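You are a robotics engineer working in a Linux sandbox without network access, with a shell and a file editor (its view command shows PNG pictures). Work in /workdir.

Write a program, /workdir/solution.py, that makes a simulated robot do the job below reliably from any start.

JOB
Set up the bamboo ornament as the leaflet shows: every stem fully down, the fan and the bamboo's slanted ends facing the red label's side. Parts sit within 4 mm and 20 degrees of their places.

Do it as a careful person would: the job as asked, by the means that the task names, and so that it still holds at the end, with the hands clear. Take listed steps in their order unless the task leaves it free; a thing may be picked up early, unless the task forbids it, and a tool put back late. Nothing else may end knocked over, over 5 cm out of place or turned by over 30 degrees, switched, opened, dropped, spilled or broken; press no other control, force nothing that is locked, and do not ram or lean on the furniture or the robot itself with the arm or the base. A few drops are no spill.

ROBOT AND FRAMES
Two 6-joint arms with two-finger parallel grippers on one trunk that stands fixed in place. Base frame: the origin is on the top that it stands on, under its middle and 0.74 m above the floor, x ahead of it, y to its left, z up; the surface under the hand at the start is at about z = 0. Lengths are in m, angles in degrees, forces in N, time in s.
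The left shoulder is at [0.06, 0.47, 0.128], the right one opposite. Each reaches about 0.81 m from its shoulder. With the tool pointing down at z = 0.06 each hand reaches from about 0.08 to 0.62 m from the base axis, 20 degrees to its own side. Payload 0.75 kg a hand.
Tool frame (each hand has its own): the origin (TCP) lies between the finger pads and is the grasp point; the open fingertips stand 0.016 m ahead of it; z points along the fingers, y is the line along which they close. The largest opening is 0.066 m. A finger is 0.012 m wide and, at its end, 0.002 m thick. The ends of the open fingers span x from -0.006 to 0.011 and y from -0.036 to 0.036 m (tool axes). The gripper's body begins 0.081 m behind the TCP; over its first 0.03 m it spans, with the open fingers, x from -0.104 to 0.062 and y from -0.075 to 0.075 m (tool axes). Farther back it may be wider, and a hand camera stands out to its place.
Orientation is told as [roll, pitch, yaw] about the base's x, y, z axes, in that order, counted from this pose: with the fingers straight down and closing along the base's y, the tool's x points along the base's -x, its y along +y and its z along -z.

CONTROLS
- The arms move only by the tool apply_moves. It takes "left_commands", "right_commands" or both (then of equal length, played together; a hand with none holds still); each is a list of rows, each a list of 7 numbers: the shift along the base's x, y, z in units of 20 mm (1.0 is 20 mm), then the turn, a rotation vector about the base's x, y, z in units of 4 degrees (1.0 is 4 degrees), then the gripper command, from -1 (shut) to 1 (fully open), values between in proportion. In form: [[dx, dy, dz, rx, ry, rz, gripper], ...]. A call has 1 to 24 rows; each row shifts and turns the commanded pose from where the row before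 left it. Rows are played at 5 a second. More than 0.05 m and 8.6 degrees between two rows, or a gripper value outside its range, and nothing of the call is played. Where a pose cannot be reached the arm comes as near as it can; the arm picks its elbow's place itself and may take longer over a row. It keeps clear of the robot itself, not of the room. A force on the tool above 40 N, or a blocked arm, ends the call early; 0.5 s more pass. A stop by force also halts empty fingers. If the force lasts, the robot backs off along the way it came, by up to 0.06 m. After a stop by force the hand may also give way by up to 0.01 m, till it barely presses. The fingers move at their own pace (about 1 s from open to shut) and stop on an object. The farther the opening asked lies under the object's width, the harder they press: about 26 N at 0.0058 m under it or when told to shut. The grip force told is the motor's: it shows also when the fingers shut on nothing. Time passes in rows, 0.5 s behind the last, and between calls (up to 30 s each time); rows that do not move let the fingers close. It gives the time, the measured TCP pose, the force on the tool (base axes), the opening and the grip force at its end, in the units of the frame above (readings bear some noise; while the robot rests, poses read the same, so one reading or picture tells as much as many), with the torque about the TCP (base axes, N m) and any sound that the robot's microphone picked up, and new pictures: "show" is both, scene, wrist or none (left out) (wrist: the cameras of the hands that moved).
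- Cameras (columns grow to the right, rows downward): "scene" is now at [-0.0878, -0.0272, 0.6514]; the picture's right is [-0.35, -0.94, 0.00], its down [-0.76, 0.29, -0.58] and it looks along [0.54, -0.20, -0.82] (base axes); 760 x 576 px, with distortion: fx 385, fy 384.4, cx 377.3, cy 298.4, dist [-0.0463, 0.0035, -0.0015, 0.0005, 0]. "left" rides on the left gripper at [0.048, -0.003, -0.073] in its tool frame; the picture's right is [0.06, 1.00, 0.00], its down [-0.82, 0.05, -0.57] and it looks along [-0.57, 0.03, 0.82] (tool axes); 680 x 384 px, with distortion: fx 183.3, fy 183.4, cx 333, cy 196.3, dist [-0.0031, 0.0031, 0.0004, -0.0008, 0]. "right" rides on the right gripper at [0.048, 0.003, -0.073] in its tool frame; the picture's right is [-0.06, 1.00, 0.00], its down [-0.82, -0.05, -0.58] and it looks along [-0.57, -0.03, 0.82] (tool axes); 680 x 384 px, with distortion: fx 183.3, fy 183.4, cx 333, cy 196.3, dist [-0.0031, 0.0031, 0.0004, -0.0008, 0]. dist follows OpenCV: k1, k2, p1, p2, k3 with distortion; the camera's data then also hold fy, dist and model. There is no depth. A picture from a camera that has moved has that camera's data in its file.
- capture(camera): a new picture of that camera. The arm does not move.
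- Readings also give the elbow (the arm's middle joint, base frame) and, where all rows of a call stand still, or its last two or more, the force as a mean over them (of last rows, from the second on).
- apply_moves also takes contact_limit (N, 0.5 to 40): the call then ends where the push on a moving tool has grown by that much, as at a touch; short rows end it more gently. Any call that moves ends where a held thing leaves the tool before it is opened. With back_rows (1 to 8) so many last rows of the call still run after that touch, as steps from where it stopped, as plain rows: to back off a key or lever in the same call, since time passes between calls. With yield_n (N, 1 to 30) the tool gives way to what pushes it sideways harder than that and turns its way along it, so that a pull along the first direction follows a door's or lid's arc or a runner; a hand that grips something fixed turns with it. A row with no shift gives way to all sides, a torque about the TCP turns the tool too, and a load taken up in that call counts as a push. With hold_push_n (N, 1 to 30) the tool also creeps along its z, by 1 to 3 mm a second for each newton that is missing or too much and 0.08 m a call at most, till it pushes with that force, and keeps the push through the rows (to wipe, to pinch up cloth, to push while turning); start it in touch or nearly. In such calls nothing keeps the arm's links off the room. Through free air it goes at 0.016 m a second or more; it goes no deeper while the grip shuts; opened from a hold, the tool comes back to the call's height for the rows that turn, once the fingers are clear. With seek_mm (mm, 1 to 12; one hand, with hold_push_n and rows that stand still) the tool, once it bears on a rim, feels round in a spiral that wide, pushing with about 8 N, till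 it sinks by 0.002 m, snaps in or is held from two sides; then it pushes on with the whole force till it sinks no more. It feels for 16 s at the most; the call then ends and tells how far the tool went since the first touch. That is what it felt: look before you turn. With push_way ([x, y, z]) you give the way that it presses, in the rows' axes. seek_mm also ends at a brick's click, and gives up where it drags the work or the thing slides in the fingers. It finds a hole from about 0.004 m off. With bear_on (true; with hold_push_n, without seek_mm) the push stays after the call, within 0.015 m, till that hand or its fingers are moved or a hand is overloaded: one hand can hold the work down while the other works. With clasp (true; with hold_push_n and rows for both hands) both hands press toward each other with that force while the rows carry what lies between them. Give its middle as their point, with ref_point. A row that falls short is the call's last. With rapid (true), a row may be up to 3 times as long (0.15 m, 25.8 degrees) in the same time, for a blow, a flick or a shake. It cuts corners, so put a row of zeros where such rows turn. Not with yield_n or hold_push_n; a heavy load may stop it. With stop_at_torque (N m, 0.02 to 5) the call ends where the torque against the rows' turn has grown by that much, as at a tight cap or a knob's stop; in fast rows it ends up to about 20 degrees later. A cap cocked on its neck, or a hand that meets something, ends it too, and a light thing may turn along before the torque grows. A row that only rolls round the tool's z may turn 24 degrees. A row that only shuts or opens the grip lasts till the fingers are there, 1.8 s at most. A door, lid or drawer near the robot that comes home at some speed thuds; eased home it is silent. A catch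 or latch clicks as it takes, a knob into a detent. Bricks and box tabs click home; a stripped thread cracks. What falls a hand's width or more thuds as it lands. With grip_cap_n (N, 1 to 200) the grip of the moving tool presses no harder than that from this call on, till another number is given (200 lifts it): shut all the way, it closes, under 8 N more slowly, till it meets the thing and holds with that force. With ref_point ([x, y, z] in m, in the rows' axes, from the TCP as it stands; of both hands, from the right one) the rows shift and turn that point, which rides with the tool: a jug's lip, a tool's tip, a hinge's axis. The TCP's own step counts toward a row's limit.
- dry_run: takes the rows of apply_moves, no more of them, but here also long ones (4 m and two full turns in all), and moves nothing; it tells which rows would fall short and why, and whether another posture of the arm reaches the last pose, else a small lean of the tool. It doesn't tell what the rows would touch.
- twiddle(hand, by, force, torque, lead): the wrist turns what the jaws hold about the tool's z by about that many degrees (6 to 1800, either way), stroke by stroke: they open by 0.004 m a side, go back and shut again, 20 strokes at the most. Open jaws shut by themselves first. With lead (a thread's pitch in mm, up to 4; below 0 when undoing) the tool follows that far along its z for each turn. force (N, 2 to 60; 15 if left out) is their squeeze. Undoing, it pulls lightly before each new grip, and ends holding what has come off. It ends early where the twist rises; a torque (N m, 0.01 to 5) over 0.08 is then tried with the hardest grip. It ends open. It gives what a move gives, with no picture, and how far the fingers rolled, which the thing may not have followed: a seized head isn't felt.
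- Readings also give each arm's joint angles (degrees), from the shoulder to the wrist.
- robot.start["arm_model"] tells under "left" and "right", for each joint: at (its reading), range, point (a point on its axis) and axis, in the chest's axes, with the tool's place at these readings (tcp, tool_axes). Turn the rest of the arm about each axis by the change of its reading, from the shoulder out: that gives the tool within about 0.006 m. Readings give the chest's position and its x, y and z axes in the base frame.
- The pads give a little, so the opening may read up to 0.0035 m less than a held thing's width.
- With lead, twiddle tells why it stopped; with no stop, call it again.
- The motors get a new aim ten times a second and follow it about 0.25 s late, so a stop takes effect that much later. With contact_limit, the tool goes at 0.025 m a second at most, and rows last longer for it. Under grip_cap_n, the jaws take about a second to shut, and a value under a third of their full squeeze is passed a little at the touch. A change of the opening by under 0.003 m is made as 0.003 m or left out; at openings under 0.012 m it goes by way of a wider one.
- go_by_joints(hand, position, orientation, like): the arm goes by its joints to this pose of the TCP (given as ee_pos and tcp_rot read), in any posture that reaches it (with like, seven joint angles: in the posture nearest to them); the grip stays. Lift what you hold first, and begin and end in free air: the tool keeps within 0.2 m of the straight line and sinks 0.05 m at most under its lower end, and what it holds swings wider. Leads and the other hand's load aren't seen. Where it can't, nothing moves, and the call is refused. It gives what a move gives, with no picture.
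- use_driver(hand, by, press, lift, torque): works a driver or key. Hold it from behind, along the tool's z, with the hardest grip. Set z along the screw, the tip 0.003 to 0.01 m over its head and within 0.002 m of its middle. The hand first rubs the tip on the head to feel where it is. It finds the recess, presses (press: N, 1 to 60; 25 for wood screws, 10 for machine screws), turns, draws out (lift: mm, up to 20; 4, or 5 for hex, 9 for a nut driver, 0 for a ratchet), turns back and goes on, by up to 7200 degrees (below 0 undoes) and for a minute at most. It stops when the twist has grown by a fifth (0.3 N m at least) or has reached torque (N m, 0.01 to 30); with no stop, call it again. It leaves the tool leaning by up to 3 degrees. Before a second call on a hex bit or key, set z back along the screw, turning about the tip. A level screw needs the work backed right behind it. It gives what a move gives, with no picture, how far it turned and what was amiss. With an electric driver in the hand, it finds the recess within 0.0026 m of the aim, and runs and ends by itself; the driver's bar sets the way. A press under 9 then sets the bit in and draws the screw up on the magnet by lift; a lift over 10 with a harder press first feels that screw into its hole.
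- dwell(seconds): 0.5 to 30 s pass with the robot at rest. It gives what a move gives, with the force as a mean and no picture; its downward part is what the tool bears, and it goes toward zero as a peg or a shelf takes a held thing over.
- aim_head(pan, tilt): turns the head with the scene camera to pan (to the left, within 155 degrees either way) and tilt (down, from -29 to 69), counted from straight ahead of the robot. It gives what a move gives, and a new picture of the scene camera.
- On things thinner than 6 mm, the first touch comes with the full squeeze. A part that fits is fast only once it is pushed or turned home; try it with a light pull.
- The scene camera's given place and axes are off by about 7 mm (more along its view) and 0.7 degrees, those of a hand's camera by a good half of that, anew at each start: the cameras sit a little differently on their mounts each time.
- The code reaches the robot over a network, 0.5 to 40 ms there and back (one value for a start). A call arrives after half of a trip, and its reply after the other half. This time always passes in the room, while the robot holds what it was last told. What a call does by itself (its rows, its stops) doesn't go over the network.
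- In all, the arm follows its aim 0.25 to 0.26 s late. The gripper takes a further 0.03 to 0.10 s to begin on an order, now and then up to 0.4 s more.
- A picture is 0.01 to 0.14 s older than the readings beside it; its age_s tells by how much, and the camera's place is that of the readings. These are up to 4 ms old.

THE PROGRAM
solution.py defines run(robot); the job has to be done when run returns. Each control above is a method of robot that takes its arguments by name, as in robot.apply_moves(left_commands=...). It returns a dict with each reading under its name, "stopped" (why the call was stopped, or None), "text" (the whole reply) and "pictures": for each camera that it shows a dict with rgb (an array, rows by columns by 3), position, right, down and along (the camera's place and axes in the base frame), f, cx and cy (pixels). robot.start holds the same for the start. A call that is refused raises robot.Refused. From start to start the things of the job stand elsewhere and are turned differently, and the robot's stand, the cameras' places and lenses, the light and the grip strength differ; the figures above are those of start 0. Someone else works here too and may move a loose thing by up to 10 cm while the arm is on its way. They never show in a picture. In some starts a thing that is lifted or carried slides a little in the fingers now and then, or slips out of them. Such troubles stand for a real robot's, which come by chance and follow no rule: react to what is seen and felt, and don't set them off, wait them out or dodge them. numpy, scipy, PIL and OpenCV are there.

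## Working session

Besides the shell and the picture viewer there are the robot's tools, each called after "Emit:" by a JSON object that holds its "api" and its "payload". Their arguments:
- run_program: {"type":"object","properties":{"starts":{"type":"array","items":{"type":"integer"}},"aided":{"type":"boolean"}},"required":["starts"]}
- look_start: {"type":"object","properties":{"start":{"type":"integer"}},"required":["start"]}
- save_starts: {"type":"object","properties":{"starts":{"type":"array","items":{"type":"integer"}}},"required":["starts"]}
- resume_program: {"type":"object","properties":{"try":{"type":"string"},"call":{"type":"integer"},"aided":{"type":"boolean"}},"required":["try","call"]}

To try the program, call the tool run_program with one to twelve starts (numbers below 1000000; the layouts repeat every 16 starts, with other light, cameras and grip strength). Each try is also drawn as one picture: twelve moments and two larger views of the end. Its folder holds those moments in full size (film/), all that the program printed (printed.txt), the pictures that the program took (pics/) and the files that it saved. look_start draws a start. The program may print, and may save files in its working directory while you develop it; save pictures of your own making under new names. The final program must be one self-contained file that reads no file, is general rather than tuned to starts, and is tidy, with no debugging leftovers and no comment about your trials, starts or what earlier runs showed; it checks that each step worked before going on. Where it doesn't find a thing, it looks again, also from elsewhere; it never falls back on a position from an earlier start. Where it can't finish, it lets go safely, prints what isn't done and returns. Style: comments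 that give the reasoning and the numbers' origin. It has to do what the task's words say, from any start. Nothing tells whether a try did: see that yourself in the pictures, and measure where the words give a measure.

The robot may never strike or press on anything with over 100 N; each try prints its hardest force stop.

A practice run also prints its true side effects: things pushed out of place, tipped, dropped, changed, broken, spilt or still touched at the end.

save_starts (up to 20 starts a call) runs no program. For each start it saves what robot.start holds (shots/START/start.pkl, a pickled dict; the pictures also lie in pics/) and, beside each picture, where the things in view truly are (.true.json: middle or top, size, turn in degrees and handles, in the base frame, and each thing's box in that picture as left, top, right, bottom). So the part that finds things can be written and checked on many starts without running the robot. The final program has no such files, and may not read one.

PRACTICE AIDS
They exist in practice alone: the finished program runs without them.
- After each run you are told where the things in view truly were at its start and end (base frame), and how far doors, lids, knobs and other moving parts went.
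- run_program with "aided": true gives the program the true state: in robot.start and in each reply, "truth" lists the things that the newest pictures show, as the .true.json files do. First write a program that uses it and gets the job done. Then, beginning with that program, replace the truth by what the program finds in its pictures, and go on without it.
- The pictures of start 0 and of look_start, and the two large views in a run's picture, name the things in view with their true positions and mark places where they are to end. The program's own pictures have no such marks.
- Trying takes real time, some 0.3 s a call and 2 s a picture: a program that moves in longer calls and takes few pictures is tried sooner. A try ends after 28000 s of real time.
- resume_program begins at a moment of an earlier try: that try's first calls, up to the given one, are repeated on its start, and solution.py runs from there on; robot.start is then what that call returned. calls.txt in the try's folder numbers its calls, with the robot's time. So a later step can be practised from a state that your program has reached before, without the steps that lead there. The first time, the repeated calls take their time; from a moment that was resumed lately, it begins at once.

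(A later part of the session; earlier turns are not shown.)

```bash
cd /workdir && cat src/a_head.py src/b_kin.py src/bb_looks.py src/c_parts.py
```

```text
from collections import namedtuple
from copy import copy

import cv2
import numpy as np
from scipy.ndimage import map_coordinates
from scipy.optimize import least_squares
from scipy.sparse.csgraph import dijkstra
from scipy.spatial.distance import cdist
from scipy.spatial.transform import Rotation

MM, DEG = 1e-3, np.pi / 180
X, Y, Z = np.eye(3)
ORIGIN = np.eye(4)


class Trouble(Exception):
    """A step did not work; the caller looks again and tries anew."""


class NoWay(Trouble):
    """An arm cannot get to where it was sent; it has not set out."""


class Unseen(Trouble):
    """The pictures do not show a part in the fingers that should have it."""


# ---------------------------------------------------------------- poses
# A pose is a 4 x 4 matrix. All helpers also take stacks of them.

def pose(rotation=np.eye(3), position=(0, 0, 0)):
    rotation, position = np.asarray(rotation, float), np.asarray(position, float)
    T = np.zeros(np.broadcast_shapes(rotation.shape[:-2], position.shape[:-1]) + (4, 4))
    T[..., :3, :3], T[..., :3, 3], T[..., 3, 3] = rotation, position, 1
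    return T


def shift(position):
    return pose(position=position)


def along(axis, distance):
    return shift(np.multiply.outer(distance, axis))


def turn(axis, angle):
    return twist(np.multiply.outer(angle, np.r_[0, 0, 0, axis]))


def twist(step):
    """The pose of a shift (first three numbers) and a rotation vector (last three)."""
    step = np.asarray(step, float)
    rotation = Rotation.from_rotvec(step[..., 3:].reshape(-1, 3)).as_matrix()
    return pose(rotation.reshape(step.shape[:-1] + (3, 3)), step[..., :3])


def inverse(T):
    back = np.swapaxes(T[..., :3, :3], -1, -2)
    return pose(back, -(back @ T[..., :3, 3:])[..., 0])


def carry(T, points):
    """Points (..., n, 3) given in the frame T, in the frame that T is given in."""
    return points @ np.swapaxes(T[..., :3, :3], -1, -2) + T[..., None, :3, 3]


def difference(start, end):
    """The shift and the rotation vector, in base axes, that lead from one pose to another."""
    rotation = end[..., :3, :3] @ np.swapaxes(start[..., :3, :3], -1, -2)
    vector = Rotation.from_matrix(rotation.reshape(-1, 3, 3)).as_rotvec()
    return np.concatenate([end[..., :3, 3] - start[..., :3, 3],
                           vector.reshape(rotation.shape[:-2] + (3,))], -1)


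def norm(v):
    return np.linalg.norm(v, axis=-1)


def unit(v):
    return v / (norm(v)[..., None] + 1e-12)


def wrapped(angle):
    return (angle + np.pi) % (2 * np.pi) - np.pi


def heading(T):
    return np.arctan2(T[..., 1, 0], T[..., 0, 0])


def grid(*axes):
    """All combinations of the given values, one in each row."""
    return np.stack(np.meshgrid(*axes, indexing="ij"), -1).reshape(-1, len(axes)).astype(float)


# ---------------------------------------------------------------- the arm's geometry
# Link lengths and the upper arm's crank are those of robot.start["arm_model"]. The joint limits
# are its ranges less a reserve; the wrist is kept bent one way, clear of its singular posture,
# so that every tool pose has one posture and the robot's own choice agrees with ours.
UPPER_ARM, CRANK, FOREARM, WRIST_TO_TCP = 0.30594, 11.31 * DEG, 0.3, 0.19974
SHOULDERS = {"left": np.array([0.06, 0.47, 0.128]), "right": np.array([0.06, -0.47, 0.128])}
LOWEST = np.array([-165, -96, 22, -162, 14, -162]) * DEG
HIGHEST = np.array([165, 65, 170, 162, 120, 162]) * DEG
WIDEST = 0.066


def links(q, shoulder):
    """Tool pose, elbow and wrist for joint angles q (..., 6)."""
    upper = turn(Z, q[..., 0]) @ turn(Y, q[..., 1] + CRANK)
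    fore = upper @ turn(Y, q[..., 2] - CRANK)
    tool = fore @ turn(Z, q[..., 3]) @ turn(Y, q[..., 4]) @ turn(Z, q[..., 5])
    elbow = shoulder + UPPER_ARM * upper[..., :3, 2]
    wrist = elbow + FOREARM * fore[..., :3, 2]
    tool[..., :3, 3] = wrist + WRIST_TO_TCP * tool[..., :3, 2]
    return tool, elbow, wrist


def posture(tool, shoulder):
    """Joint angles for tool poses, and how far they keep from the limits (below 0: no way)."""
    wrist = tool[..., :3, 3] - WRIST_TO_TCP * tool[..., :3, 2] - shoulder
    waist = np.arctan2(wrist[..., 1], wrist[..., 0])
    cosine = (norm(wrist) ** 2 - UPPER_ARM ** 2 - FOREARM ** 2) / (2 * UPPER_ARM * FOREARM)
    bend = np.arccos(np.clip(cosine, -1, 1))
    lean = (np.arctan2(norm(wrist[..., :2]), wrist[..., 2])
            - np.arctan2(FOREARM * np.sin(bend), UPPER_ARM + FOREARM * np.cos(bend)))
    hand = turn(Y, -lean - bend) @ turn(Z, -waist) @ tool
    q = np.stack([waist, lean - CRANK, bend + CRANK,
                  np.arctan2(hand[..., 1, 2], hand[..., 0, 2]),
                  np.arccos(np.clip(hand[..., 2, 2], -1, 1)),
                  np.arctan2(hand[..., 2, 1], -hand[..., 2, 0])], -1)
    return q, np.minimum(q - LOWEST, HIGHEST - q).min(-1)


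def tool_facing(azimuth, tilt):
    """The tool tilted from straight down toward an azimuth, its camera on the lower side."""
    return turn(Z, azimuth) @ turn(Y, np.pi - np.asarray(tilt))


# The gripper as balls (x, y, z, radius in mm, tool axes), from the task's figures and from
# pictures of one hand taken by the other. A finger is a wedge: (z, from x, to x, thickness).
FINGER = [(15, -3, 8, 2.5), (10, -4.5, 9.5, 4), (4, -7, 11.5, 6), (-3, -9.5, 13.5, 8.5),
          (-12, -13, 16.5, 11.5), (-23, -17, 20, 15.5), (-35, -22, 24, 19.5),
          (-47, -25, 27, 23), (-65, -21, 22, 26)]
FINGER_BALLS = MM * np.array([(x, t / 2, z, t / 2) for z, x0, x1, t in FINGER for x in
                              np.linspace(x0 + t / 2, x1 - t / 2, 3 if z < 0 else 4)])
BODY_BALLS = MM * np.array(
    [(x, y, -86, 12) for x in (-11, 12) for y in np.linspace(-66, 66, 9)]      # finger rail
    + [(-30, y, -86, 12) for y in (-18, 0, 18)] + [(-50, 0, -100, 16)]        # bracket
    + [(-86, 0, -116, 33), (48, 0, -82, 19), (32, 0, -92, 12)]                # both cameras
    + [(-10, 0, -113, 33), (-5, 0, -145, 32), (0, 0, -175, 34), (0, 0, -200, 36)])  # to the wrist


def gripper_balls(opening):
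    """(n, 4) in tool axes, the fingers first."""
    finger = FINGER_BALLS + [0, opening / 2, 0, 0]
    return np.vstack([finger, finger * [1, -1, 1, 1], BODY_BALLS])


def arm_balls(q, shoulder, on_tool):
    """Centres (..., n, 3) and radii (n) of the whole arm, with the given balls on its tool."""
    tool, elbow, wrist = links(q, shoulder)
    fore = np.linspace(0, 0.86, 7)[:, None]
    upper = np.linspace(0.45, 0.85, 4)[:, None]
    centres = np.concatenate([carry(tool, on_tool[:, :3]),
                              elbow[..., None, :] * (1 - fore) + wrist[..., None, :] * fore,
                              shoulder * (1 - upper) + elbow[..., None, :] * upper], -2)
    return centres, np.r_[on_tool[:, 3], [0.045] * 7, [0.055] * 4]


# ---------------------------------------------------------------- obstacles

class Solid:
    """A box with rounded upright edges; fully rounded, a cylinder. Sizes in mm, in its frame.
    Its top may be cut off at a slant, down by `slant` mm toward -y, or be domed."""

    def __init__(self, frame, x, y, z, rounding=0.0, slant=0.0, dome=0.0):
        spans = MM * np.array([x, y, z], float)
        self.half = (spans[:, 1] - spans[:, 0]) / 2
        self.frame = frame @ shift(spans.mean(1))
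        self.rounding, self.slant, self.dome = rounding * MM, slant * MM, dome * MM
        self.extent = np.abs(self.frame[:3, :3]) @ self.half

    def distance(self, points):
        local = (points - self.frame[:3, 3]) @ self.frame[:3, :3]
        beyond = np.abs(local) - self.half
        side = corner_distance(beyond[:, 0], beyond[:, 1], self.rounding)
        distance = corner_distance(side, beyond[:, 2], self.dome)
        if self.slant:
            normal = unit(np.array([0, -self.slant, 2 * self.half[1]]))
            distance = np.maximum(distance, (local - self.half) @ normal)
        return distance


def corner_distance(a, b, radius):
    a, b = a + radius, b + radius
    return np.hypot(np.maximum(a, 0), np.maximum(b, 0)) + np.minimum(np.maximum(a, b), 0) - radius


def cylinder(frame, radius, z, **top):
    return Solid(frame, (-radius, radius), (-radius, radius), z, radius, **top)


AMPLE = 0.03  # gaps are not worked out beyond this


def gaps(centres, radii, solids, balls=None):
    """The gap between each ball and the nearest solid, or the nearest of some other balls."""
    points = centres.reshape(-1, 3)
    size = np.broadcast_to(radii, centres.shape[:-1]).ravel()
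    gap = np.full(len(points), AMPLE)
    columns = np.ascontiguousarray(points.T)

    def within(middle, extent):
        near = np.flatnonzero(np.abs(columns[2] - middle[2]) < size + (extent[2] + AMPLE))
        for i in (1, 0):
            near = near[np.abs(columns[i, near] - middle[i]) < size[near] + (extent[i] + AMPLE)]
        return near

    for solid in solids:
        near = within(solid.frame[:3, 3], solid.extent)
        if len(near):
            gap[near] = np.minimum(gap[near], solid.distance(points[near]) - size[near])
    if balls is not None:
        others, other_radii = balls
        low, high = (others - other_radii[:, None]).min(0), (others + other_radii[:, None]).max(0)
        near = within((low + high) / 2, (high - low) / 2)
        for some in np.array_split(near, len(near) // 4000 + 1):
            apart = cdist(points[some], others) - other_radii
            gap[some] = np.minimum(gap[some], apart.min(1) - size[some])
    return gap.reshape(centres.shape[:-1])


# ---------------------------------------------------------------- how things look
# Each pixel gets a bit for every colour that it could be. The ranges of hue (degrees), saturation
# and brightness hold about nine in ten pixels of that surface, in light and in shade.
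COLOUR_RANGES = [
    ((46, 102), (0.56, 1), (14, 170)),    # bamboo
    ((74, 140), (0.2, 0.64), (8, 160)),   # pine needles, the kale's outer leaves
    ((25, 48), (0.85, 1), (60, 255)),     # the fan
    ((-2, 12), (0.55, 1), (30, 255)),     # berries, the fan's sun, the label
    ((-23, -1), (0.3, 0.95), (40, 255)),  # plum blossom
    ((-80, -22), (0.3, 1), (25, 255)),    # kale
    ((10, 29), (0.33, 0.85), (18, 175)),  # stems
    ((27, 62), (0.22, 0.84), (100, 255)),  # light wood, the bamboos' cut
    ((-120, 240), (0, 0.25), (125, 255)),  # paper, the base's top
    ((5, 45), (0.3, 0.8), (30, 215)),     # the leaflet's brown pictures
    ((-120, 240), (0, 1), (0, 75))]       # holes, deep shade, the robot
GREEN, NEEDLES, GOLD, RED, PINK, PURPLE, BROWN, WOOD, PALE, PRINT, DARK, OPEN = (
    1 << bit for bit in range(len(COLOUR_RANGES) + 1))  # OPEN: not covered by the own fingers
PART_COLOURS = GREEN | NEEDLES | GOLD | RED | PINK | PURPLE


def colour_bits(rgb):
    hsv = cv2.cvtColor(cv2.GaussianBlur(rgb.astype(np.float32), (3, 3), 0.6), cv2.COLOR_RGB2HSV)
    hsv[..., 0] = (hsv[..., 0] + 120) % 360 - 120
    bits = np.zeros(rgb.shape[:2], np.uint16)
    for bit, ranges in enumerate(COLOUR_RANGES):
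        bits |= (cv2.inRange(hsv, *zip(*ranges)) > 0).astype(np.uint16) << bit
    return bits


def ring(radius, z, count=24, slope=0.0, start=0.0):
    angle = (np.arange(count) + start) * 2 * np.pi / count
    x, y = radius * np.cos(angle), radius * np.sin(angle)
    return np.c_[x, y, z + slope * y]


class Look:
    """A thing's appearance, given in mm in its own frame.
    Patches are bits of its surface, for finding it: each has a place, an area (as a vector along
    its normal), the colours that speak for it and those that say nothing. They come in numbered
    sections, which all count alike.
    Points around it are such that its main colour has to end before them.
    Pieces are convex hulls of points, whose outlines serve to measure it. `rough` says how far
    the real outline strays from theirs; one with a `normal` is a flat face, seen from that side."""

    Piece = namedtuple("Piece", "points colours rough normal")

    def __init__(self, colour=0):
        self.colour = colour
        self.points, self.areas, self.around = np.zeros((3, 0, 3), np.float32)
        self.good, self.idle, self.sections = np.zeros((3, 0), np.uint16)
        self.pieces = []

    def add_patches(self, section, points, areas, good, idle=0):
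        self.sections = np.append(self.sections, np.full(len(points), section))
        self.points = np.vstack([self.points, MM * points], dtype=np.float32)
        self.areas = np.vstack([self.areas, np.broadcast_to(areas, points.shape)], dtype=np.float32)
        self.good = np.append(self.good, np.full(len(points), good, np.uint16))
        self.idle = np.append(self.idle, np.full(len(points), idle, np.uint16))

    def add_around(self, *points):
        self.around = np.vstack([self.around, *(MM * np.array(p) for p in points)], dtype=np.float32)

    def add_piece(self, points, colours, rough, normal=None):
        colours = np.broadcast_to(colours, len(points)).astype(np.uint16)
        self.pieces.append(self.Piece(MM * points, colours, rough * MM, normal))

    def add_round_patches(self, section, profile, count, good, idle=0, keep=None):
        """Of the surface turned from a profile [(z, radius)], a ring of them every 7 mm or so."""
        for (z0, r0), (z1, r1) in zip(profile, profile[1:]):
            rings = max(1, round(np.hypot(z1 - z0, r1 - r0) / 7))
            for n in range(rings):
                z, r = z0 + (z1 - z0) * (n + 0.5) / rings, r0 + (r1 - r0) * (n + 0.5) / rings
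                start = 0.382 * len(self.points) / count  # staggered by the golden angle
                points = ring(max(r - 1, 0), z, count, start=start)
                areas = ring(z1 - z0, r0 - r1, count, start=start)
                kept = keep(points) if keep else slice(None)
                self.add_patches(section, points[kept], areas[kept] * 2 * np.pi * r / count / rings,
                                 good, idle)

    def add_flat_patches(self, section, frame, x, y, step, good, idle=0):
        """Of a rectangle in the x-y plane of a frame (whose position is in mm as well)."""
        counts = [max(1, round((high - low) / step)) for low, high in (x, y)]
        points = grid(*(np.linspace(low, high, 2 * count + 1)[1::2]
                        for (low, high), count in zip((x, y), counts)), [0])
        area = (x[1] - x[0]) * (y[1] - y[0]) / len(points)
        self.add_patches(section, carry(frame, points), area * frame[:3, 2], good, idle)


# ---------------------------------------------------------------- the ornament
# Sizes in mm, measured on the parts. The base's frame lies on the table under its middle with
# the red label toward -y. A part's frame lies in its foot with z along its stem; the fan and the
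# bamboos' slanted ends face its -y, so a part in its place is turned just like the base.
BASE_HALF, BASE_TOP, RIM_TOP, HOLE_FLOOR = 75, 65, 68, 35
HOLE_DEPTH = BASE_TOP - HOLE_FLOOR
STEM, CANE = 5.8, 13.8  # radii of the sprigs' stems and of the bamboos
HOLES = MM * np.array([(17, 5), (-17, 5), (0, 40), (-51, 44), (51, 44),
                       (55, -8), (-55, -8), (28, -46), (-28, -46)])
HOLE_RADII = MM * np.array([14.4] * 3 + [6.4] * 6)
HOLE_MOUTHS = np.c_[HOLES, np.full(len(HOLES), BASE_TOP * MM)]


CUT, BORE = 40, 9.0  # the slanted end's drop from back to front, and the radius of its hollow
STEM_PROFILE = [(0, 4.6), (1.5, STEM), (52, STEM)]


class Kind:
    """A sort of part: a round stem up to the neck, and above it a head of the given radius.
    `faces` is the number of its sides that may face the label; 0 if that does not matter.
    `holds` lists where the fingers may take it: (height, half its thickness there)."""

    faces, depth = 0, None

    def __init__(self, name, length, neck, stem, head, colour):
        self.name, self.length, self.neck, self.stem, self.head = name, length, neck, stem, head
        self.colour, self.look = colour, Look(colour)
        self.heart = (neck + length) / 2  # the middle of what has that colour
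        self.holds = [(height, stem) for height in np.r_[neck - 8:14:-13]]

    def add_stem(self, head_colours):
        # Its lowest 30 mm may be in a hole, so wood says nothing there.
        self.look.add_round_patches(0, [(0, STEM), (30, STEM)], 4, BROWN, head_colours | WOOD)
        self.look.add_round_patches(0, [(30, STEM), (52, STEM)], 5, BROWN, head_colours)
        self.look.add_piece(np.vstack([ring(r, z) for z, r in STEM_PROFILE]), BROWN | DARK, 0.15)

    def stem_balls(self):
        return [(0, 0, z, self.stem) for z in np.arange(self.stem, self.neck, self.stem + 3)]


class Bamboo(Kind):
    faces = 1

    def __init__(self, name, length):
        super().__init__(name, length, length - CUT, CANE, CANE, GREEN)
        self.heart = length / 2 - 5
        self.holds = [(height, CANE) for height in np.r_[self.neck + 1:14:-14]]
        slope, middle = CUT / 2 / CANE, length - CUT / 2
        normal = unit(np.array([0, -slope, 1]))
        waist = (self.neck + 15) / 2
        self.look.add_round_patches(0, [(0, CANE), (30, CANE)], 4, GREEN, WOOD | PALE)
        self.look.add_round_patches(0, [(30, CANE), (waist, CANE)], 5, GREEN)
        self.look.add_round_patches(1, [(waist, CANE), (self.neck - 10, CANE)], 5, GREEN)
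        self.look.add_round_patches(2, [(self.neck - 10, CANE), (length, CANE)], 10, GREEN,
                                    keep=lambda p: p[:, 2] < middle + slope * p[:, 1] - 2)
        self.look.add_patches(2, ring(11.6, middle, 14, slope), 60 * normal, WOOD | PALE)
        self.look.add_patches(2, ring(5.5, middle, 6, slope), 60 * normal, WOOD | BROWN | PRINT, DARK)
        self.look.add_around(ring(CANE + 8, 45, 5), ring(8, length + 2, 6, slope), ring(8, length + 15, 6))
        rim, skin = ring(CANE, middle, 24, slope), GREEN | DARK | BROWN  # it mirrors the wood
        self.look.add_piece(np.vstack([ring(CANE - 1.2, 0), ring(CANE, 1.5), rim]),
                            np.repeat([skin, skin, skin | WOOD | PALE], 24), 0.15)
        self.look.add_piece(rim, WOOD | PALE, 0.3, normal)
        self.look.add_piece(ring(BORE, middle, 24, slope), 0, 0.2, normal)

    def solids(self, frame):
        return [cylinder(frame, CANE, (0, self.length), slant=CUT)]

    def balls(self):
        """(n, 4) in the part's frame, the foot first."""
        return MM * np.array(self.stem_balls() + [(0, 0, self.neck + 2, CANE),
                                                  (0, 4, self.length - 22, 11), (0, 8, self.length - 8, 7)])


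class Sprig(Kind):
    """Its head is given as a profile [(z, radius)]."""

    def __init__(self, name, profile, colour, other_colours=0, rough=1.8):
        super().__init__(name, profile[-1][0], profile[0][0], STEM, max(r for _, r in profile), colour)
        self.add_stem(colour | other_colours)
        low, high = profile[1][0] + 4, profile[-2][0] - 5  # where its sides run about parallel
        self.holds += [(height, self.head) for height in np.linspace(low, high, 1 + (high - low) // 10)]
        profile = [(self.neck, 0)] + profile + [(self.length, 0)]
        self.look.add_round_patches(1, profile[:4], 7, colour | other_colours)
        self.look.add_round_patches(2, profile[3:], 7, colour, other_colours)
        self.look.add_around(ring(self.head + 7, self.heart, 8), ring(6, self.length + 8, 3),
                             ring(12, self.neck - 10, 3))
        self.look.add_piece(np.vstack([ring(r, z) for z, r in profile[1:-1]]), colour | other_colours, rough)

    def solids(self, frame):
        return [cylinder(frame, STEM, (0, self.neck + 4)),
                cylinder(frame, self.head, (self.neck, self.length), dome=7)]

    def balls(self):
        end = min(self.head, (self.length - self.neck) / 2)
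        return MM * np.array(self.stem_balls() + [
            (0, 0, z, self.head) for z in np.linspace(self.neck + end, self.length - end, 4)])


class Fan(Kind):
    """A plate, `depth` thick either way: a sector of 40 mm radius and 86 degrees from the stem's
    top, with a red sun on both faces."""

    faces, depth = 2, 2

    def __init__(self, name):
        super().__init__(name, 90, 56, STEM, 27, GOLD)
        self.add_stem(GOLD | RED)
        self.heart = 76
        self.holds += [(72, self.depth), (80, self.depth)]
        radius, angle = grid([15, 22, 29, 36], np.linspace(-36, 36, 6) * DEG).T
        arc = np.linspace(-43, 43, 9) * DEG
        rim = np.c_[39 * np.sin(arc), 0 * arc, 50 + 39 * np.cos(arc)]
        for side in (-1, 1):
            points = np.c_[radius * np.sin(angle), 0 * angle + 2 * side, 50 + radius * np.cos(angle)]
            sun = np.hypot(points[:, 0], points[:, 2] - 76) < 7.3
            areas = np.outer(radius * 1.75, side * Y)
            self.look.add_patches(1, points[~sun], areas[~sun], GOLD, RED)
            self.look.add_patches(2, ring(4, 0, 5)[:, [0, 2, 1]] + [0, 2 * side, 76], 30 * side * Y, RED)
        self.look.add_patches(1, rim, 35 * (rim - 50 * Z) / 40, GOLD, WOOD)
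        self.look.add_around(rim * 1.2 - 10 * Z, grid([-12, 12], [-12, 12], [76]), ring(18, 52, 4))
        plate = np.vstack([rim, [(-4, 0, 55.5), (4, 0, 55.5)]])
        self.look.add_piece(np.vstack([plate - 1.7 * Y, plate + 1.7 * Y]), GOLD, 0.5)

    def solids(self, frame):
        thick = (-self.depth, self.depth)
        return [cylinder(frame, STEM, (0, self.neck)), Solid(frame, (-16, 16), thick, (self.neck, 90)),
                Solid(frame, (-self.head, self.head), thick, (68, 85))]

    def balls(self):
        return MM * np.array(self.stem_balls() + [(0, 0, 68, 9)]
                             + [(x, 0, 85 - x * x / 60, 6) for x in range(-22, 23, 11)])


SHORT, MIDDLE, TALL = Bamboo("short bamboo", 125), Bamboo("middle bamboo", 155), Bamboo("tall bamboo", 185)
PINE = Sprig("pine sprig", [(60, 4), (78, 12.5), (95, 14), (114, 13.5), (126, 6)], NEEDLES)
BERRY = Sprig("berry sprig", [(61, 6), (68, 12.8), (90, 13), (103, 12.5), (115, 5)], RED)
PLUM = Sprig("plum blossom sprig", [(62, 5), (69, 10.5), (95, 11), (116, 10.5), (124, 5)], PINK)
KALE = Sprig("kale rosette", [(50, 14.5), (58, 20.7), (66, 21.5), (73, 15.5), (77, 8)], PURPLE, NEEDLES, 1.2)
FAN = Fan("gold fan")
ORDER = [SHORT, MIDDLE, TALL, PINE, PINE, BERRY, PLUM, FAN, KALE]  # the leaflet's, and HOLES'


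def block_look(half_x, half_y, height):
    """The outline of a wooden block and of its top."""
    look = Look(WOOD)
    look.add_around(grid([-half_x - 8, half_x + 8], np.linspace(-half_y, half_y, 5), [height]),
                    grid(np.linspace(-half_x, half_x, 5), [-half_y - 8, half_y + 8], [height]))
    top = grid([-half_x, half_x], [-half_y, half_y], [height])
    look.add_piece(np.vstack([top, top * [1, 1, 0]]), WOOD | PALE | BROWN | GOLD, 0.5)
    look.add_piece(top, WOOD | PALE, 0.25, Z)
    return look


def base_look():
    look = block_look(BASE_HALF, BASE_HALF, RIM_TOP)
    for quarter in range(4):
        side = turn(Z, quarter * 90 * DEG)
        wall = side @ shift(-BASE_HALF * Y) @ turn(X, 90 * DEG)
        look.add_flat_patches(0, side @ shift(RIM_TOP * Z), (-75, 68), (-74, -68), 14, WOOD, PART_COLOURS)
        look.add_flat_patches(1, side @ shift(BASE_TOP * Z), (-62, 62), (-66, -56), 20, PALE | WOOD, PART_COLOURS)
        look.add_flat_patches(2, wall, (-75, 75), (2, 14), 20, WOOD | GOLD | BROWN)
        look.add_flat_patches(3, wall, (-24, 24), (24, 44), 12, WOOD | GOLD | BROWN if quarter else RED)
    for mouth, radius in zip(HOLE_MOUTHS / MM, HOLE_RADII / MM):
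        look.add_patches(4, mouth + ring(0.5 * radius, 0, 3), 50 * Z, DARK | BROWN | PART_COLOURS)
        look.add_piece(mouth + ring(radius, 0), 0, 0.1, Z)  # no colour: just darker than around
    return look


STAND_TOP, STAND_FLOOR = 28, 6


def stand_look(half_x, half_y):
    look = block_look(half_x, half_y, STAND_TOP)
    look.add_flat_patches(0, shift(STAND_TOP * Z), (-half_x, half_x), (-half_y, half_y), 11,
                          WOOD, PART_COLOURS | BROWN)
    return look


# The leaflet's frame lies in the middle of its lower edge, its face toward -y.
LEAFLET_HALF, LEAFLET_SLOPE, LEAFLET_LEAN = 210, 300, 28 * DEG


def leaflet_look():
    """Its three brown pictures, and the blank paper around them."""
    look, sheet = Look(), shift([-5, 0, 0]) @ turn(X, 90 * DEG - LEAFLET_LEAN)
    for x, y in ((92, 190), (20, 120)), ((-12, 55), (25, 55)), ((-188, -128), (168, 212)):
        look.add_flat_patches(0, sheet, x, y, 14, PRINT, PART_COLOURS)
    for x, y in (((-205, 205), (3, 14)), ((66, 84), (14, 125)), ((196, 208), (14, 280)),
                 ((-40, -22), (14, 135)), ((-208, -198), (14, 240)), ((-205, -120), (226, 238)),
                 ((-205, 205), (140, 148))):
        look.add_flat_patches(1, sheet, x, y, 16, PALE)
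    return look


BASE_LOOK, LEAFLET_LOOK = base_look(), leaflet_look()
STANDS = {half: stand_look(*half) for half in ((83, 64), (64, 64))}  # the bamboos', the sprigs'
```

```bash
cd /workdir && cat src/d_arm.py
```

```text
# ---------------------------------------------------------------- moving an arm

class Arm:
    """One arm. Its readings are off by some mm and degrees; `errors` holds what explains that:
    six joint offsets, a shift of the shoulder, and a shift and a turn of the camera on its mount.
    Everything outside this class is in true poses and true joint angles."""

    ERROR_SIZES = np.r_[np.array([1, 0.5, 0.5, 2.5, 1.5, 2.5]) * DEG, [2.5 * MM] * 3,
                        [3 * MM] * 3, [0.4 * DEG] * 3]
    LEVERS = np.array([0.6, 0.6, 0.5, 0.25, 0.3, 0.13])  # how far each joint moves the hand, m/rad
    # Friction holds a joint till its command leads it by about this much (measured; on the low side).
    SLACK = np.array([0.25, 0.5, 0.4, 0.1, 0.1, 0.15]) * DEG

    def __init__(self, robot, side, scene):
        self.robot, self.side, self.scene = robot, side, scene
        self.other, self.errors = None, np.zeros(len(self.ERROR_SIZES))
        self.opening = WIDEST  # as told to the fingers
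        self.load = None       # the Part in the fingers
        self.ahead = []        # tool poses that it is about to take; the other arm keeps off them
        self.take_reading(robot.start)
        self.aim = self.q      # the joint angles last commanded, counted as they are read
        picture = robot.start["pictures"][side]
        axes = np.array([picture["right"], picture["down"], picture["along"]]).T
        camera = pose(Rotation.from_matrix(axes).as_matrix(), picture["position"])
        self.mount = inverse(self.reading[1]) @ camera
        self.lens = Lens(picture)

    def take_reading(self, reply):
        joints = np.delete(reply[self.side + "_joint angles"], 2) * DEG
        if self.side == "left":
            joints *= [-1, 1, 1, -1, 1, -1]  # its rolling joints count the other way
        rotation = Rotation.from_euler("xyz", reply[self.side + "_tcp_rot"], degrees=True)
        self.reading = joints, pose(rotation.as_matrix() @ np.diag([-1, 1, -1]),
                                    reply[self.side + "_ee_pos"])
        self.width = reply[self.side + "_gripper_width"]
        self.force = np.array(reply[self.side + "_wrist_force"])

    def true_tool(self, joints, read_tool, errors):
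        shoulder = SHOULDERS[self.side]
        return (links(joints + errors[:6], shoulder + errors[6:9])[0]
                @ inverse(links(joints, shoulder)[0]) @ read_tool)

    @property
    def shoulder(self):
        return SHOULDERS[self.side] + self.errors[6:9]

    @property
    def camera(self):
        """The camera's pose on the tool."""
        return self.mount @ twist(self.errors[9:])

    @property
    def tool(self):
        return self.true_tool(*self.reading, self.errors)

    @property
    def q(self):
        return posture(self.tool, self.shoulder)[0]

    def on_tool(self):
        """The balls that ride on the tool as it is now, its load among them."""
        balls = gripper_balls(self.width)
        return np.vstack([balls, self.load.balls_in(self.load.grip)]) if self.load else balls

    def balls(self, tools, on_tool):
        """Centres and radii of the arm in all of these poses together."""
        centres, radii = arm_balls(posture(np.array(tools), self.shoulder)[0], self.shoulder, on_tool)
        return centres.reshape(-1, 3), np.tile(radii, len(tools))

    def claim(self):
        """The room that the other arm has to leave to this one."""
        return self.balls([self.tool] + self.ahead, self.on_tool())

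    def screen(self):
        """What of it may hide something from the other arm's camera."""
        return self.balls([self.tool], gripper_balls(self.width))

    def clearance(self, q, on_tool=None, solids=None, shun_other=True):
        """The least gap to anything in postures q. Parts far from the TCP count as a little
        bigger, since a degree or two of sag moves them more."""
        on_tool = self.on_tool() if on_tool is None else on_tool
        centres, radii = arm_balls(q, self.shoulder, on_tool)
        count = len(on_tool)
        radii[:count] += 0.03 * norm(on_tool[:, :3])
        gap = gaps(centres, radii, self.scene.obstacles() if solids is None else solids,
                   self.other.claim() if shun_other else None).min(-1)
        own = norm(centres[..., :count:3, None, :] - centres[..., None, -4:, :])
        return np.minimum(gap, (own - radii[:count:3, None] - radii[-4:]).min((-1, -2)))

    def call(self, control, **arguments):
        try:
            reply = getattr(self.robot, control)(**arguments)
        except self.robot.Refused as refusal:
            raise Trouble(f"the robot refused a move: {refusal}") from None
        self.take_reading(reply)
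        self.other.take_reading(reply)
        return reply

    def rows(self, postures):
        """Rows through these postures. They count from where the arm is read to be, so its sag
        is carried along. Where a joint turns round, its command crosses the slack at once."""
        path = np.vstack([self.q, postures]) - self.errors[:6]
        leads = [np.clip(self.aim - path[0], -self.SLACK, self.SLACK)]
        for step in np.diff(path, axis=0):
            leads.append(np.clip(leads[-1] + 5 * step, -self.SLACK, self.SLACK))
        self.aim = path[-1] + leads[-1]
        read = links(path + leads, SHOULDERS[self.side])[0]
        steps = difference(read[:-1], read[1:]) / ([20 * MM] * 3 + [4 * DEG] * 3)
        return [[*map(float, step), self.grip_command] for step in steps]

    @property
    def grip_command(self):
        return float(np.clip(2 * self.opening / WIDEST - 1, -1, 1))

    def still(self, count):
        return [[0.0] * 6 + [self.grip_command]] * count

    def play(self, rows, picture=False):
        """Plays rows; gives a View from their end if asked. A stop, or a load lost, is Trouble."""
        rows = rows + self.still(2 if picture else 0)
        for first in range(0, len(rows), 24):
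            last = first + 24 >= len(rows)
            reply = self.call("apply_moves", show="wrist" if picture and last else "none",
                              **{self.side + "_commands": rows[first:first + 24]})
            if reply["stopped"]:
                self.aim = self.q - self.errors[:6]
                raise Trouble(f"the {self.side} arm was stopped: {reply['stopped']}")
        return View(self, reply) if picture else None

    def look(self):
        return self.play([], picture=True)

    def line(self, goal, step=10 * MM):
        """Postures that take the tool straight to a pose."""
        start = self.tool
        way = difference(start, goal)
        count = int(np.ceil(max(norm(way[:3]) / step, norm(way[3:]) / (5 * DEG), 1)))
        steps = twist(np.linspace(0, 1, count + 1)[1:, None] * way)
        poses = pose(steps[:, :3, :3] @ start[:3, :3], steps[:, :3, 3] + start[:3, 3])
        return posture(poses, self.shoulder)[0]

    def glide(self, goal, picture=False):
        return self.play(self.rows(self.line(goal)), picture)

    def nudge(self, offset):
        self.glide(shift(offset) @ self.tool)

    def settle(self, goal, within):
        """Works the tool in on a pose, as friction leaves it short. `within`: mm along its axes."""
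        for _ in range(5):
            miss = difference(ORIGIN, inverse(goal) @ self.tool)
            if (np.abs(miss[:3]) < np.multiply(within, MM)).all() and norm(miss[3:]) < 1.5 * DEG:
                return
            self.glide(goal)

    def lift(self, offset):
        """Moves by an offset, and on along it till the readings show that it has got there."""
        goal, way = self.tool[:3, 3] + offset, unit(offset)
        for _ in range(3):
            left = (goal - self.tool[:3, 3]) @ way
            if left < 3 * MM:
                return
            self.nudge(left * way)

    def set_opening(self, opening):
        if abs(opening - self.opening) > 1 * MM:
            self.opening = min(opening, WIDEST)
            self.play(self.still(1))

    def grips(self, width):
        """Whether the shut fingers have met something about that wide. The pads give up to 3.5 mm,
        and a sprig's head is thinner in places than its outline."""
        return width - 9 * MM < self.width < width + 4 * MM

    def emptied(self):
        return self.width < 0.4 * MM

    def clear_of(self, tool, least=0.0):
        """The pose nearest to the given one, and at least so much higher, that has 15 mm of room
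        all round and a straight way to it that is nowhere tighter than there."""
        offsets = np.vstack([grid([-1, 0, 1], [-1, 0, 1], [0]) * side + height * Z for side in (10 * MM, 22 * MM)
                             for height in np.r_[0, 6, 12:140:16] * MM + least]
                            + [np.outer(np.r_[15:100:15] * -MM, tool[:3, 2]) + least * Z])
        q, room = posture(along(offsets, np.linspace(0, 1, 7)) @ tool, self.shoulder)
        gap = self.clearance(q)
        lack = (np.maximum(15 * MM - gap[-1], 0) + 3 * np.maximum(gap[0] - gap.min(0), 0)
                + np.maximum(np.minimum(room[0], 0) - room.min(0), 0))
        return shift(offsets[(norm(offsets) + 15 * lack).argmin()]) @ tool

    def get_clear(self):
        if self.clearance(self.q) < 10 * MM:
            self.glide(self.clear_of(self.tool))

    def route(self, goal, rng):
        """Postures from here to a goal, joined by straight runs in the joints that keep clear of
        everything: the shortest way through random stops, its legs checked only as needed."""
        ends = np.array([self.q, goal])
        on_tool, solids = self.on_tool(), self.scene.obstacles()
        at_ends = self.clearance(ends, on_tool, solids)
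        if at_ends[1] < 0 or (goal < LOWEST - 3 * DEG).any() or (goal > HIGHEST + 3 * DEG).any():
            raise NoWay(f"the {self.side} arm cannot be where it should go")

        def free(q):
            # Near its ends a way may be as tight as they are; it has to open up from there.
            away = norm((q[:, None] - ends) * self.LEVERS)
            needed = np.minimum((at_ends - 3 * MM + 0.06 * away).min(1), 18 * MM)
            return self.clearance(q, on_tool, solids) >= needed

        def leg_free(a, b):
            count = int(np.abs(b - a) @ self.LEVERS / (15 * MM)) + 3
            return free(np.linspace(a, b, count)).all()

        if leg_free(*ends):
            return ends
        for spread in (1, 2):
            share = np.clip(rng.uniform(-0.4, 1.4, (400, 1)), 0, 1)
            tools = links(ends[0] * (1 - share) + ends[1] * share, self.shoulder)[0]
            size = rng.uniform(0.1, 1, (400, 1))
            tools[:, :3, 3] += size * (rng.normal(0, 0.05 * spread, (400, 3)) + 0.17 * Z)
            tools = tools @ twist(size * rng.normal(0, [0] * 3 + [0.25 * spread] * 3, (400, 6)))
            stops, room = posture(tools, self.shoulder)
            stops = stops[room > 0]
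            stops = np.vstack([ends, stops[free(stops)][:120]])
            length = cdist(stops * self.LEVERS, stops * self.LEVERS) ** 1.1 + 0.03
            checked = np.zeros(length.shape, bool)
            length[0, 1] = length[1, 0] = np.inf
            for _ in range(250):
                total, before = dijkstra(length, indices=0, return_predecessors=True)
                if not np.isfinite(total[1]):
                    break
                way = [1]
                while way[-1]:
                    way.append(before[way[-1]])
                for a, b in zip(way, way[1:]):
                    if not checked[a, b] and not leg_free(stops[a], stops[b]):
                        length[a, b] = length[b, a] = np.inf
                        break
                    checked[a, b] = checked[b, a] = True
                else:
                    return stops[way[::-1]]
        raise NoWay(f"no free way for the {self.side} arm")

    def travel(self, goal, picture=False):
        """Goes to a posture around the obstacles, slowly at both ends."""
        self.get_clear()
        way = self.route(goal, self.scene.rng)
        fine = np.vstack([np.linspace(a, b, 40)[1:] for a, b in zip(way, way[1:])])
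        fine = np.vstack([way[:1], fine])
        tools = links(fine, self.shoulder)[0]
        steps = difference(tools[:-1], tools[1:])
        # A row is at most 32 mm, 7.5 degrees of the tool and 10 degrees of any joint.
        time = np.r_[0, np.cumsum(np.max([norm(steps[:, :3]) / (32 * MM),
                                          norm(steps[:, 3:]) / (7.5 * DEG),
                                          np.abs(np.diff(fine, axis=0)).max(1) / (10 * DEG)], 0))]
        pace = np.minimum(1, 0.4 * (1 + np.arange(int(time[-1]) + 3)))
        pace = np.minimum(pace, pace[::-1])
        ticks = np.cumsum(pace) / pace.sum() * time[-1]
        postures = np.stack([np.interp(ticks, time, joint) for joint in fine.T], 1)
        return self.play(self.rows(postures), picture)

    def park(self):
        """Goes high over its own side of the table, out of the other arm's way."""
        tool = shift([0.27, SHOULDERS[self.side][1], 0.36]) @ tool_facing(0, 0)
        goal = posture(tool, self.shoulder)[0]
        if np.abs(goal - self.q).max() > 6 * DEG:
            self.travel(goal)
```

```bash
cd /workdir && cat src/e_view.py src/f_scene.py
```

```text
# ---------------------------------------------------------------- pictures

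class Lens:
    """A hand camera, with its pictures' distortion taken out."""

    def __init__(self, picture):
        self.focal = np.array([picture["f"], picture.get("fy", picture["f"])])
        self.centre = np.array([picture["cx"], picture["cy"]])
        self.size = np.array(picture["rgb"].shape[1::-1])
        matrix = np.diag([*self.focal, 1.0])
        matrix[:2, 2] = self.centre
        self.maps = cv2.initUndistortRectifyMap(matrix, np.array(picture.get("dist", [0.0] * 5)),
                                                None, matrix, tuple(self.size), cv2.CV_32FC1)

    def straightened(self, rgb):
        return cv2.remap(np.ascontiguousarray(rgb), *self.maps, cv2.INTER_CUBIC)

    def pixels(self, points):
        """Of points in camera axes; those behind the camera land far outside the picture."""
        return points[..., :2] / np.maximum(points[..., 2:], 1e-4) * self.focal + self.centre

    def rays(self, pixels):
        return np.concatenate([(pixels - self.centre) / self.focal, np.ones_like(pixels[..., :1])], -1)

    def open_area(self, camera, opening):
        """The pixels that the hand's own fingers do not cover, with 2 mm to spare."""
        area = np.ones(self.size[::-1], np.uint8)
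        area[(self.maps[0] < 2) | (self.maps[0] > self.size[0] - 3)
             | (self.maps[1] < 2) | (self.maps[1] > self.size[1] - 3)] = 0
        for side in (-1, 1):
            corners = np.array([(x * MM, side * (opening / 2 + y * MM), (z + 2.5) * MM)
                                for z, x0, x1, thick in FINGER[:-1] for x in (x0 - 1, x1 + 1)
                                for y in (-1.5, thick + 1.5)])
            finger = self.pixels(carry(inverse(camera), corners))
            # Its carriage, too near the lens to project, fills the picture's lower corner.
            border, root = (side > 0) * self.size[0], finger[finger[:, 1].argmax(), 0]
            carriage = [(border, 0.44 * self.size[1]), (border, self.size[1]), (root, self.size[1])]
            cv2.fillConvexPoly(area, cv2.convexHull(np.vstack([finger, carriage]).astype(np.int32)), 0)
        return area


def lookup(image, pixels):
    """The image's values at the nearest pixels; what lies outside gets those of its border."""
    columns = np.clip(pixels[..., 0] + 0.5, 0, image.shape[1] - 1).astype(np.intp)
    return image[np.clip(pixels[..., 1] + 0.5, 0, image.shape[0] - 1).astype(np.intp), columns]


def unhidden(eyes, points, solids, balls=None):
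    """Whether nothing lies between each eye (..., 3) and each point (n, 3)."""
    toward = eyes[..., None, :] - points
    length = norm(toward)[..., None]
    steps = np.minimum(np.r_[4, 8, 13:60:7, 62:250:12] * MM, length - 25 * MM)
    probes = points[:, None] + steps[..., None] * (toward / length)[..., None, :]
    return gaps(probes, 0.0, solids, balls).min(-1) > 0


class View:
    """A picture of a hand camera, with the arm's reading at that time."""

    def __init__(self, arm, reply):
        self.arm, self.lens, self.reading = arm, arm.lens, arm.reading
        self.rgb = self.lens.straightened(reply["pictures"][arm.side]["rgb"])
        self.opening, self.screen = arm.width, arm.other.screen()
        self.bits = colour_bits(self.rgb) | OPEN
        self.bits *= self.lens.open_area(arm.camera, self.opening)
        self.place()

    def place(self):
        """Works out the camera's pose with the arm's errors as they are known by now."""
        self.camera = self.arm.true_tool(*self.reading, self.arm.errors) @ self.arm.camera

    @property
    def eye(self):
        return self.camera[:3, 3]

    def pixels(self, points):
        return self.lens.pixels((points - self.eye) @ self.camera[:3, :3])

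    def covers(self, points):
        return lookup(self.bits, self.pixels(points)) > 0

    def sees(self, points, solids):
        return unhidden(self.eye, points, solids, self.screen)

    def without(self, parts):
        """This view with these parts blanked out, so that their colours speak for nothing else."""
        rest = copy(self)
        rest.bits = self.bits.copy()
        for part in parts:
            for piece in part.kind.look.pieces:
                points = carry(inverse(self.camera) @ part.frame, piece.points)
                points = points[points[:, 2] > 20 * MM]
                if len(points) > 2:
                    hull = cv2.convexHull(self.lens.pixels(points).round().astype(np.int32))
                    spare = (2 * MM + 2 * piece.rough) * self.lens.focal[0] / points[:, 2].mean() + 1
                    cv2.fillConvexPoly(rest.bits, hull, 0)
                    cv2.polylines(rest.bits, [hull], True, 0, int(2 * spare))
        return rest

    def on_level(self, pixels, z):
        """Where the rays through these pixels meet a level plane."""
        rays = self.lens.rays(pixels) @ self.camera[:3, :3].T
        return self.eye + rays * (z - self.eye[2]) / np.minimum(rays[..., 2:], -1e-3)


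# ---------------------------------------------------------------- the base's holes

def dark_spots(rgb):
    """The outlines (32 pixels each, to a fraction) of dark ellipses on a bright ground."""
    grey = rgb.astype(np.float32).mean(2)
    ground = cv2.morphologyEx(grey, cv2.MORPH_CLOSE, np.ones((51, 51), np.uint8))
    dark = ((grey < 0.62 * ground) & (ground > 110)).astype(np.uint8)
    angle = np.linspace(0, 2 * np.pi, 32, endpoint=False)
    circle, across = np.c_[np.cos(angle), np.sin(angle)], np.arange(-2, 3.01, 0.25)
    spots = []
    for contour in cv2.findContours(dark, cv2.RETR_LIST, cv2.CHAIN_APPROX_NONE)[0]:
        if len(contour) < 7:
            continue
        middle, sizes, slant = cv2.fitEllipse(contour)
        half = np.array(sizes) / 2
        if not (0.6 < half[0] and half[1] < min(45, half[0] / 0.3)
                and 0.8 < cv2.contourArea(contour) / (np.pi * half.prod()) < 1.15
                and lookup(dark, np.array(middle))):
            continue
        axes = turn(Z, slant * DEG)[:2, :2]
        rim, outward = circle * half @ axes.T + middle, unit(circle / half @ axes.T)
        line = rim[:, None] + outward[:, None] * across[:, None]
        rise = np.diff(map_coordinates(grey, line[..., ::-1].transpose(2, 0, 1), order=1), axis=1)
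        weight = np.maximum(rise, 0) ** 2 + 1e-9
        spots.append(rim + outward * (weight @ (across[1:] - 0.125) / weight.sum(1))[:, None])
    return spots


def find_holes(view):
    """Looks for the base's pattern of holes in one view. Gives the numbers of the holes found
    and the pixels of their middles, or None. The camera's pose may be some degrees off."""
    spots = []
    for outline in dark_spots(view.rgb):
        rim = view.on_level(outline, BASE_TOP * MM)[:, :2]
        if norm(rim - view.eye[:2]).max() < 0.7:
            fit = np.linalg.lstsq(np.c_[2 * rim, np.ones(len(rim))], (rim ** 2).sum(1), rcond=None)[0]
            radii = norm(rim - fit[:2])
            if 4 * MM < radii.mean() < 19 * MM and radii.std() < 0.17 * radii.mean():
                spots.append((*fit[:2], radii.mean()))
    if len(spots) < 5:
        return None
    spots = np.array(spots)
    seen, model = spots[:, :2] @ [1, 1j], HOLES @ [1, 1j]
    alike = np.abs(np.log(spots[:, 2, None] / HOLE_RADII)) < 0.38
    # Any two spots taken for any two holes fix a turn, a scale and a shift; the best one wins.
    i, k = np.nonzero(alike)
    a, b = np.triu_indices(len(i), 1)
    usable = np.abs(model[k[a]] - model[k[b]]) > 50 * MM
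    a, b = a[usable], b[usable]
    factor = (seen[i[a]] - seen[i[b]]) / (model[k[a]] - model[k[b]])
    usable = np.abs(np.abs(factor) - 1) < 0.25
    if not usable.any():
        return None
    a, factor = a[usable], factor[usable]
    guess = seen[i[a], None] + factor[:, None] * (model - model[k[a], None])
    apart = np.where(alike, np.abs(guess[:, None] - seen[:, None]), 1)
    best = apart[np.minimum(apart.min(1), 9 * MM).sum(1).argmin()]
    holes = np.flatnonzero(best.min(0) < 7 * MM)
    if len(holes) < 6:
        return None
    middles = spots[best.argmin(0)[holes], :2]
    return holes, view.pixels(np.c_[middles, np.full(len(holes), BASE_TOP * MM)])


def level_pose(x, y, yaw):
    return along(X, x) @ along(Y, y) @ turn(Z, yaw)


def base_from_holes(view, holes, pixels):
    """(x, y, yaw) of the base as one view has it."""
    seen, model = view.on_level(pixels, BASE_TOP * MM)[:, :2] @ [1, 1j], HOLES[holes] @ [1, 1j]
    yaw = np.angle(np.vdot(model - model.mean(), seen - seen.mean()))
    middle = seen.mean() - np.exp(1j * yaw) * model.mean()
    return np.array([middle.real, middle.imag, yaw])


def calibrate(arms, sightings):
    """Fits both arms' errors and the base's place to views of its holes: [(view, holes, pixels)].
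    Gives the base's pose and how badly each view fits (about 1 is usual)."""
    count = len(Arm.ERROR_SIZES)
    sizes = np.r_[Arm.ERROR_SIZES, Arm.ERROR_SIZES, 0.05, 0.05, 0.5]
    start = np.r_[arms[0].errors, arms[1].errors, base_from_holes(*sightings[-1])]
    # Besides the pixels' own noise, each view may be off as a whole by what the model leaves out.
    whiteners = []
    for view, _, pixels in sightings:
        points = carry(inverse(view.camera), view.on_level(pixels, BASE_TOP * MM))
        nudges = twist(np.diag([0.4 * MM] * 3 + [0.12 * DEG] * 3))
        effects = (view.lens.pixels(carry(nudges, points)) - pixels).reshape(6, -1)
        spread = effects.T @ effects + 0.15 ** 2 * np.eye(pixels.size)
        whiteners.append(np.linalg.inv(np.linalg.cholesky(spread)))

    def misfits(x):
        mouths = carry(level_pose(*x[-3:]), HOLE_MOUTHS)
        result = [None] * len(sightings)
        for arm, errors in zip(arms, (x[:count], x[count:-3])):
            own = [n for n, sighting in enumerate(sightings) if sighting[0].arm is arm]
            if own:
                joints, tools = map(np.array, zip(*(sightings[n][0].reading for n in own)))
                cameras = arm.true_tool(joints, tools, errors) @ arm.mount @ twist(errors[9:])
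                for n, seen in zip(own, arm.lens.pixels(carry(inverse(cameras), mouths))):
                    _, holes, pixels = sightings[n]
                    result[n] = whiteners[n] @ (seen[holes] - pixels).ravel()
        return result

    def residuals(x):
        return np.concatenate(misfits(x) + [x[:-3] / sizes[:-3]])

    x = least_squares(residuals, start, x_scale=sizes, loss="soft_l1", f_scale=2, max_nfev=40).x
    arms[0].errors, arms[1].errors = x[:count], x[count:-3]
    return level_pose(*x[-3:]), np.array([np.sqrt(np.mean(m ** 2)) for m in misfits(x)])


# ---------------------------------------------------------------- what stands on the table

class Part:
    def __init__(self, kind, frame=None):
        self.kind = kind
        self.place = frame  # its frame, unless it is held; while it is lost, its last known one
        self.lost = frame is None
        self.holder = None  # the Arm that has it; then `grip` is its frame in the tool's
        self.grip = None

    @property
    def frame(self):
        return self.holder.tool @ self.grip if self.holder else self.place

    def put(self, frame):
        self.place, self.lost = frame, False
        if self.holder:
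            self.grip = inverse(self.holder.tool) @ frame

    def pass_to(self, arm):
        """Notes that this arm now has it, or none."""
        frame = self.frame
        if self.holder:
            self.holder.load = None
        self.holder = arm
        if arm:
            arm.load = self
        self.put(frame)

    def balls_in(self, frame):
        balls = self.kind.balls()
        return np.c_[carry(frame, balls[:, :3]), balls[:, 3]]

    def point(self, height):
        """A point of its axis, so many mm over its foot."""
        return self.frame[:3, 3] + np.multiply.outer(np.multiply(height, MM), self.frame[:3, 2])

    @property
    def upright(self):
        return self.frame[2, 2] > 0.94


# The fingertips may come close to the table for a thing that lies there: it counts as lower then.
TABLE, LOW_TABLE = (Solid(ORIGIN, (-1000, 1500), (-1500, 1500), (-200, top)) for top in (0, -5))
# The robot's own mast and arm bases, and the neighbouring work place with its leads, boxes and
# chart, which is simply kept out of. It starts 0.15 m to the robot's left at the nearest.
FIXED = [cylinder(ORIGIN, 58, (0, 60)), cylinder(shift([-0.01, 0, 0]), 45, (0, 300)),
         Solid(ORIGIN, (-160, 20), (-70, 70), (300, 750))]
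for _shoulder in SHOULDERS.values():
    FIXED += [cylinder(shift(_shoulder * [1, 1, 0]), 112, (0, 22)),
              cylinder(shift(_shoulder * [1, 1, 0]), 72, (0, 160))]
NEIGHBOUR = [Solid(ORIGIN, (150, 410), (185, 900), (0, 16)),
             Solid(ORIGIN, (390, 800), (150, 900), (0, 105)),
             Solid(ORIGIN, (500, 800), (270, 900), (0, 330))]
# Till the table has been looked over, all of it counts as covered with things as high as a
# sprig in its stand, its middle as high as the tall bamboo, and its far side as the leaflet.
UNSEEN = [Solid(ORIGIN, (-50, 800), (-750, 200), (0, 135)),
          Solid(ORIGIN, (120, 800), (-300, 200), (0, 195)),
          Solid(ORIGIN, (470, 800), (-550, 150), (0, 270))]


class Scene:
    def __init__(self):
        self.rng = np.random.default_rng(0)
        self.base = None      # its pose
        self.leaflet = None   # its pose
        self.stands = {}      # a solid for each of STANDS
        self.parts = [Part(kind) for kind in ORDER]
        self.unseen = UNSEEN  # where there may be things not yet found
        self.sought = []      # the parts that the last search did not find

    @property
    def unsure(self):
        """Whether a part has gone missing and has not been looked for since."""
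        return any(part.lost and part not in self.sought for part in self.parts)

    def mind_the_lost(self):
        """Keeps the arms above wherever a lost part may be: within 0.2 m of its last place, since
        things are moved by 0.1 m and may roll on, or anywhere if it was never seen."""
        self.sought = [part for part in self.parts if part.lost]
        self.unseen = UNSEEN[-1:] if self.leaflet is None else []
        for part in self.sought:
            height = (0, part.kind.length + STAND_FLOOR)
            self.unseen.append(Solid(ORIGIN, (-50, 800), (-750, 200), height) if part.place is None
                               else cylinder(shift(part.place[:3, 3] * [1, 1, 0]), 200, height))

    def standing(self, without=None):
        """The parts whose places are known and that no hand holds."""
        return [part for part in self.parts if not (part is without or part.lost or part.holder)]

    def things(self, without=None, base=True):
        """The solids of all that has been found, which may hide something or be in the way."""
        found = list(self.stands.values())
        if base and self.base is not None:
            found.append(Solid(self.base, (-BASE_HALF, BASE_HALF), (-BASE_HALF, BASE_HALF), (0, RIM_TOP)))
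        if self.leaflet is not None:
            found += leaflet_solids(self.leaflet)
        return found + [solid for part in self.standing(without) for solid in part.kind.solids(part.frame)]

    def obstacles(self, without=None, table=TABLE):
        return self.things(without) + FIXED + NEIGHBOUR + self.unseen + [table]

    def seat(self, hole):
        """The frame of a part that stands fully down in a hole."""
        return self.base @ shift([*HOLES[hole], HOLE_FLOOR * MM])

    def hole_of(self, part):
        """The number of the base's hole that a part stands in, or None."""
        if part.lost or part.holder or not part.upright:
            return None
        foot = carry(inverse(self.base), part.point([0]))[0]
        apart = norm(HOLES - foot[:2])
        return apart.argmin() if apart.min() < 7 * MM and foot[2] < (BASE_TOP - 5) * MM else None

    def part_in(self, hole):
        return next((part for part in self.parts if self.hole_of(part) == hole), None)

    def move_base(self, frame):
        for part in self.parts:
            if self.hole_of(part) is not None:
                part.put(frame @ inverse(self.base) @ part.frame)
        self.base = frame

    def done(self, hole):
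        """Whether the hole's part is in it, with about half of the job's 20 degrees to spare and
        a millimetre of its 4 for the error in measuring."""
        part = self.part_in(hole)
        if part is None or part.kind is not ORDER[hole]:
            return False
        turned = wrapped((heading(part.frame) - heading(self.base)) * part.kind.faces)
        return part.frame[2, 3] < (HOLE_FLOOR + 3) * MM and abs(turned) <= 11 * DEG * part.kind.faces


def leaflet_solids(frame):
    return [Solid(frame @ turn(X, -LEAFLET_LEAN), (-LEAFLET_HALF, LEAFLET_HALF), (0, 40),
                  (0, LEAFLET_SLOPE)),
            Solid(frame, (-LEAFLET_HALF, LEAFLET_HALF), (60, 195), (0, 110))]
```

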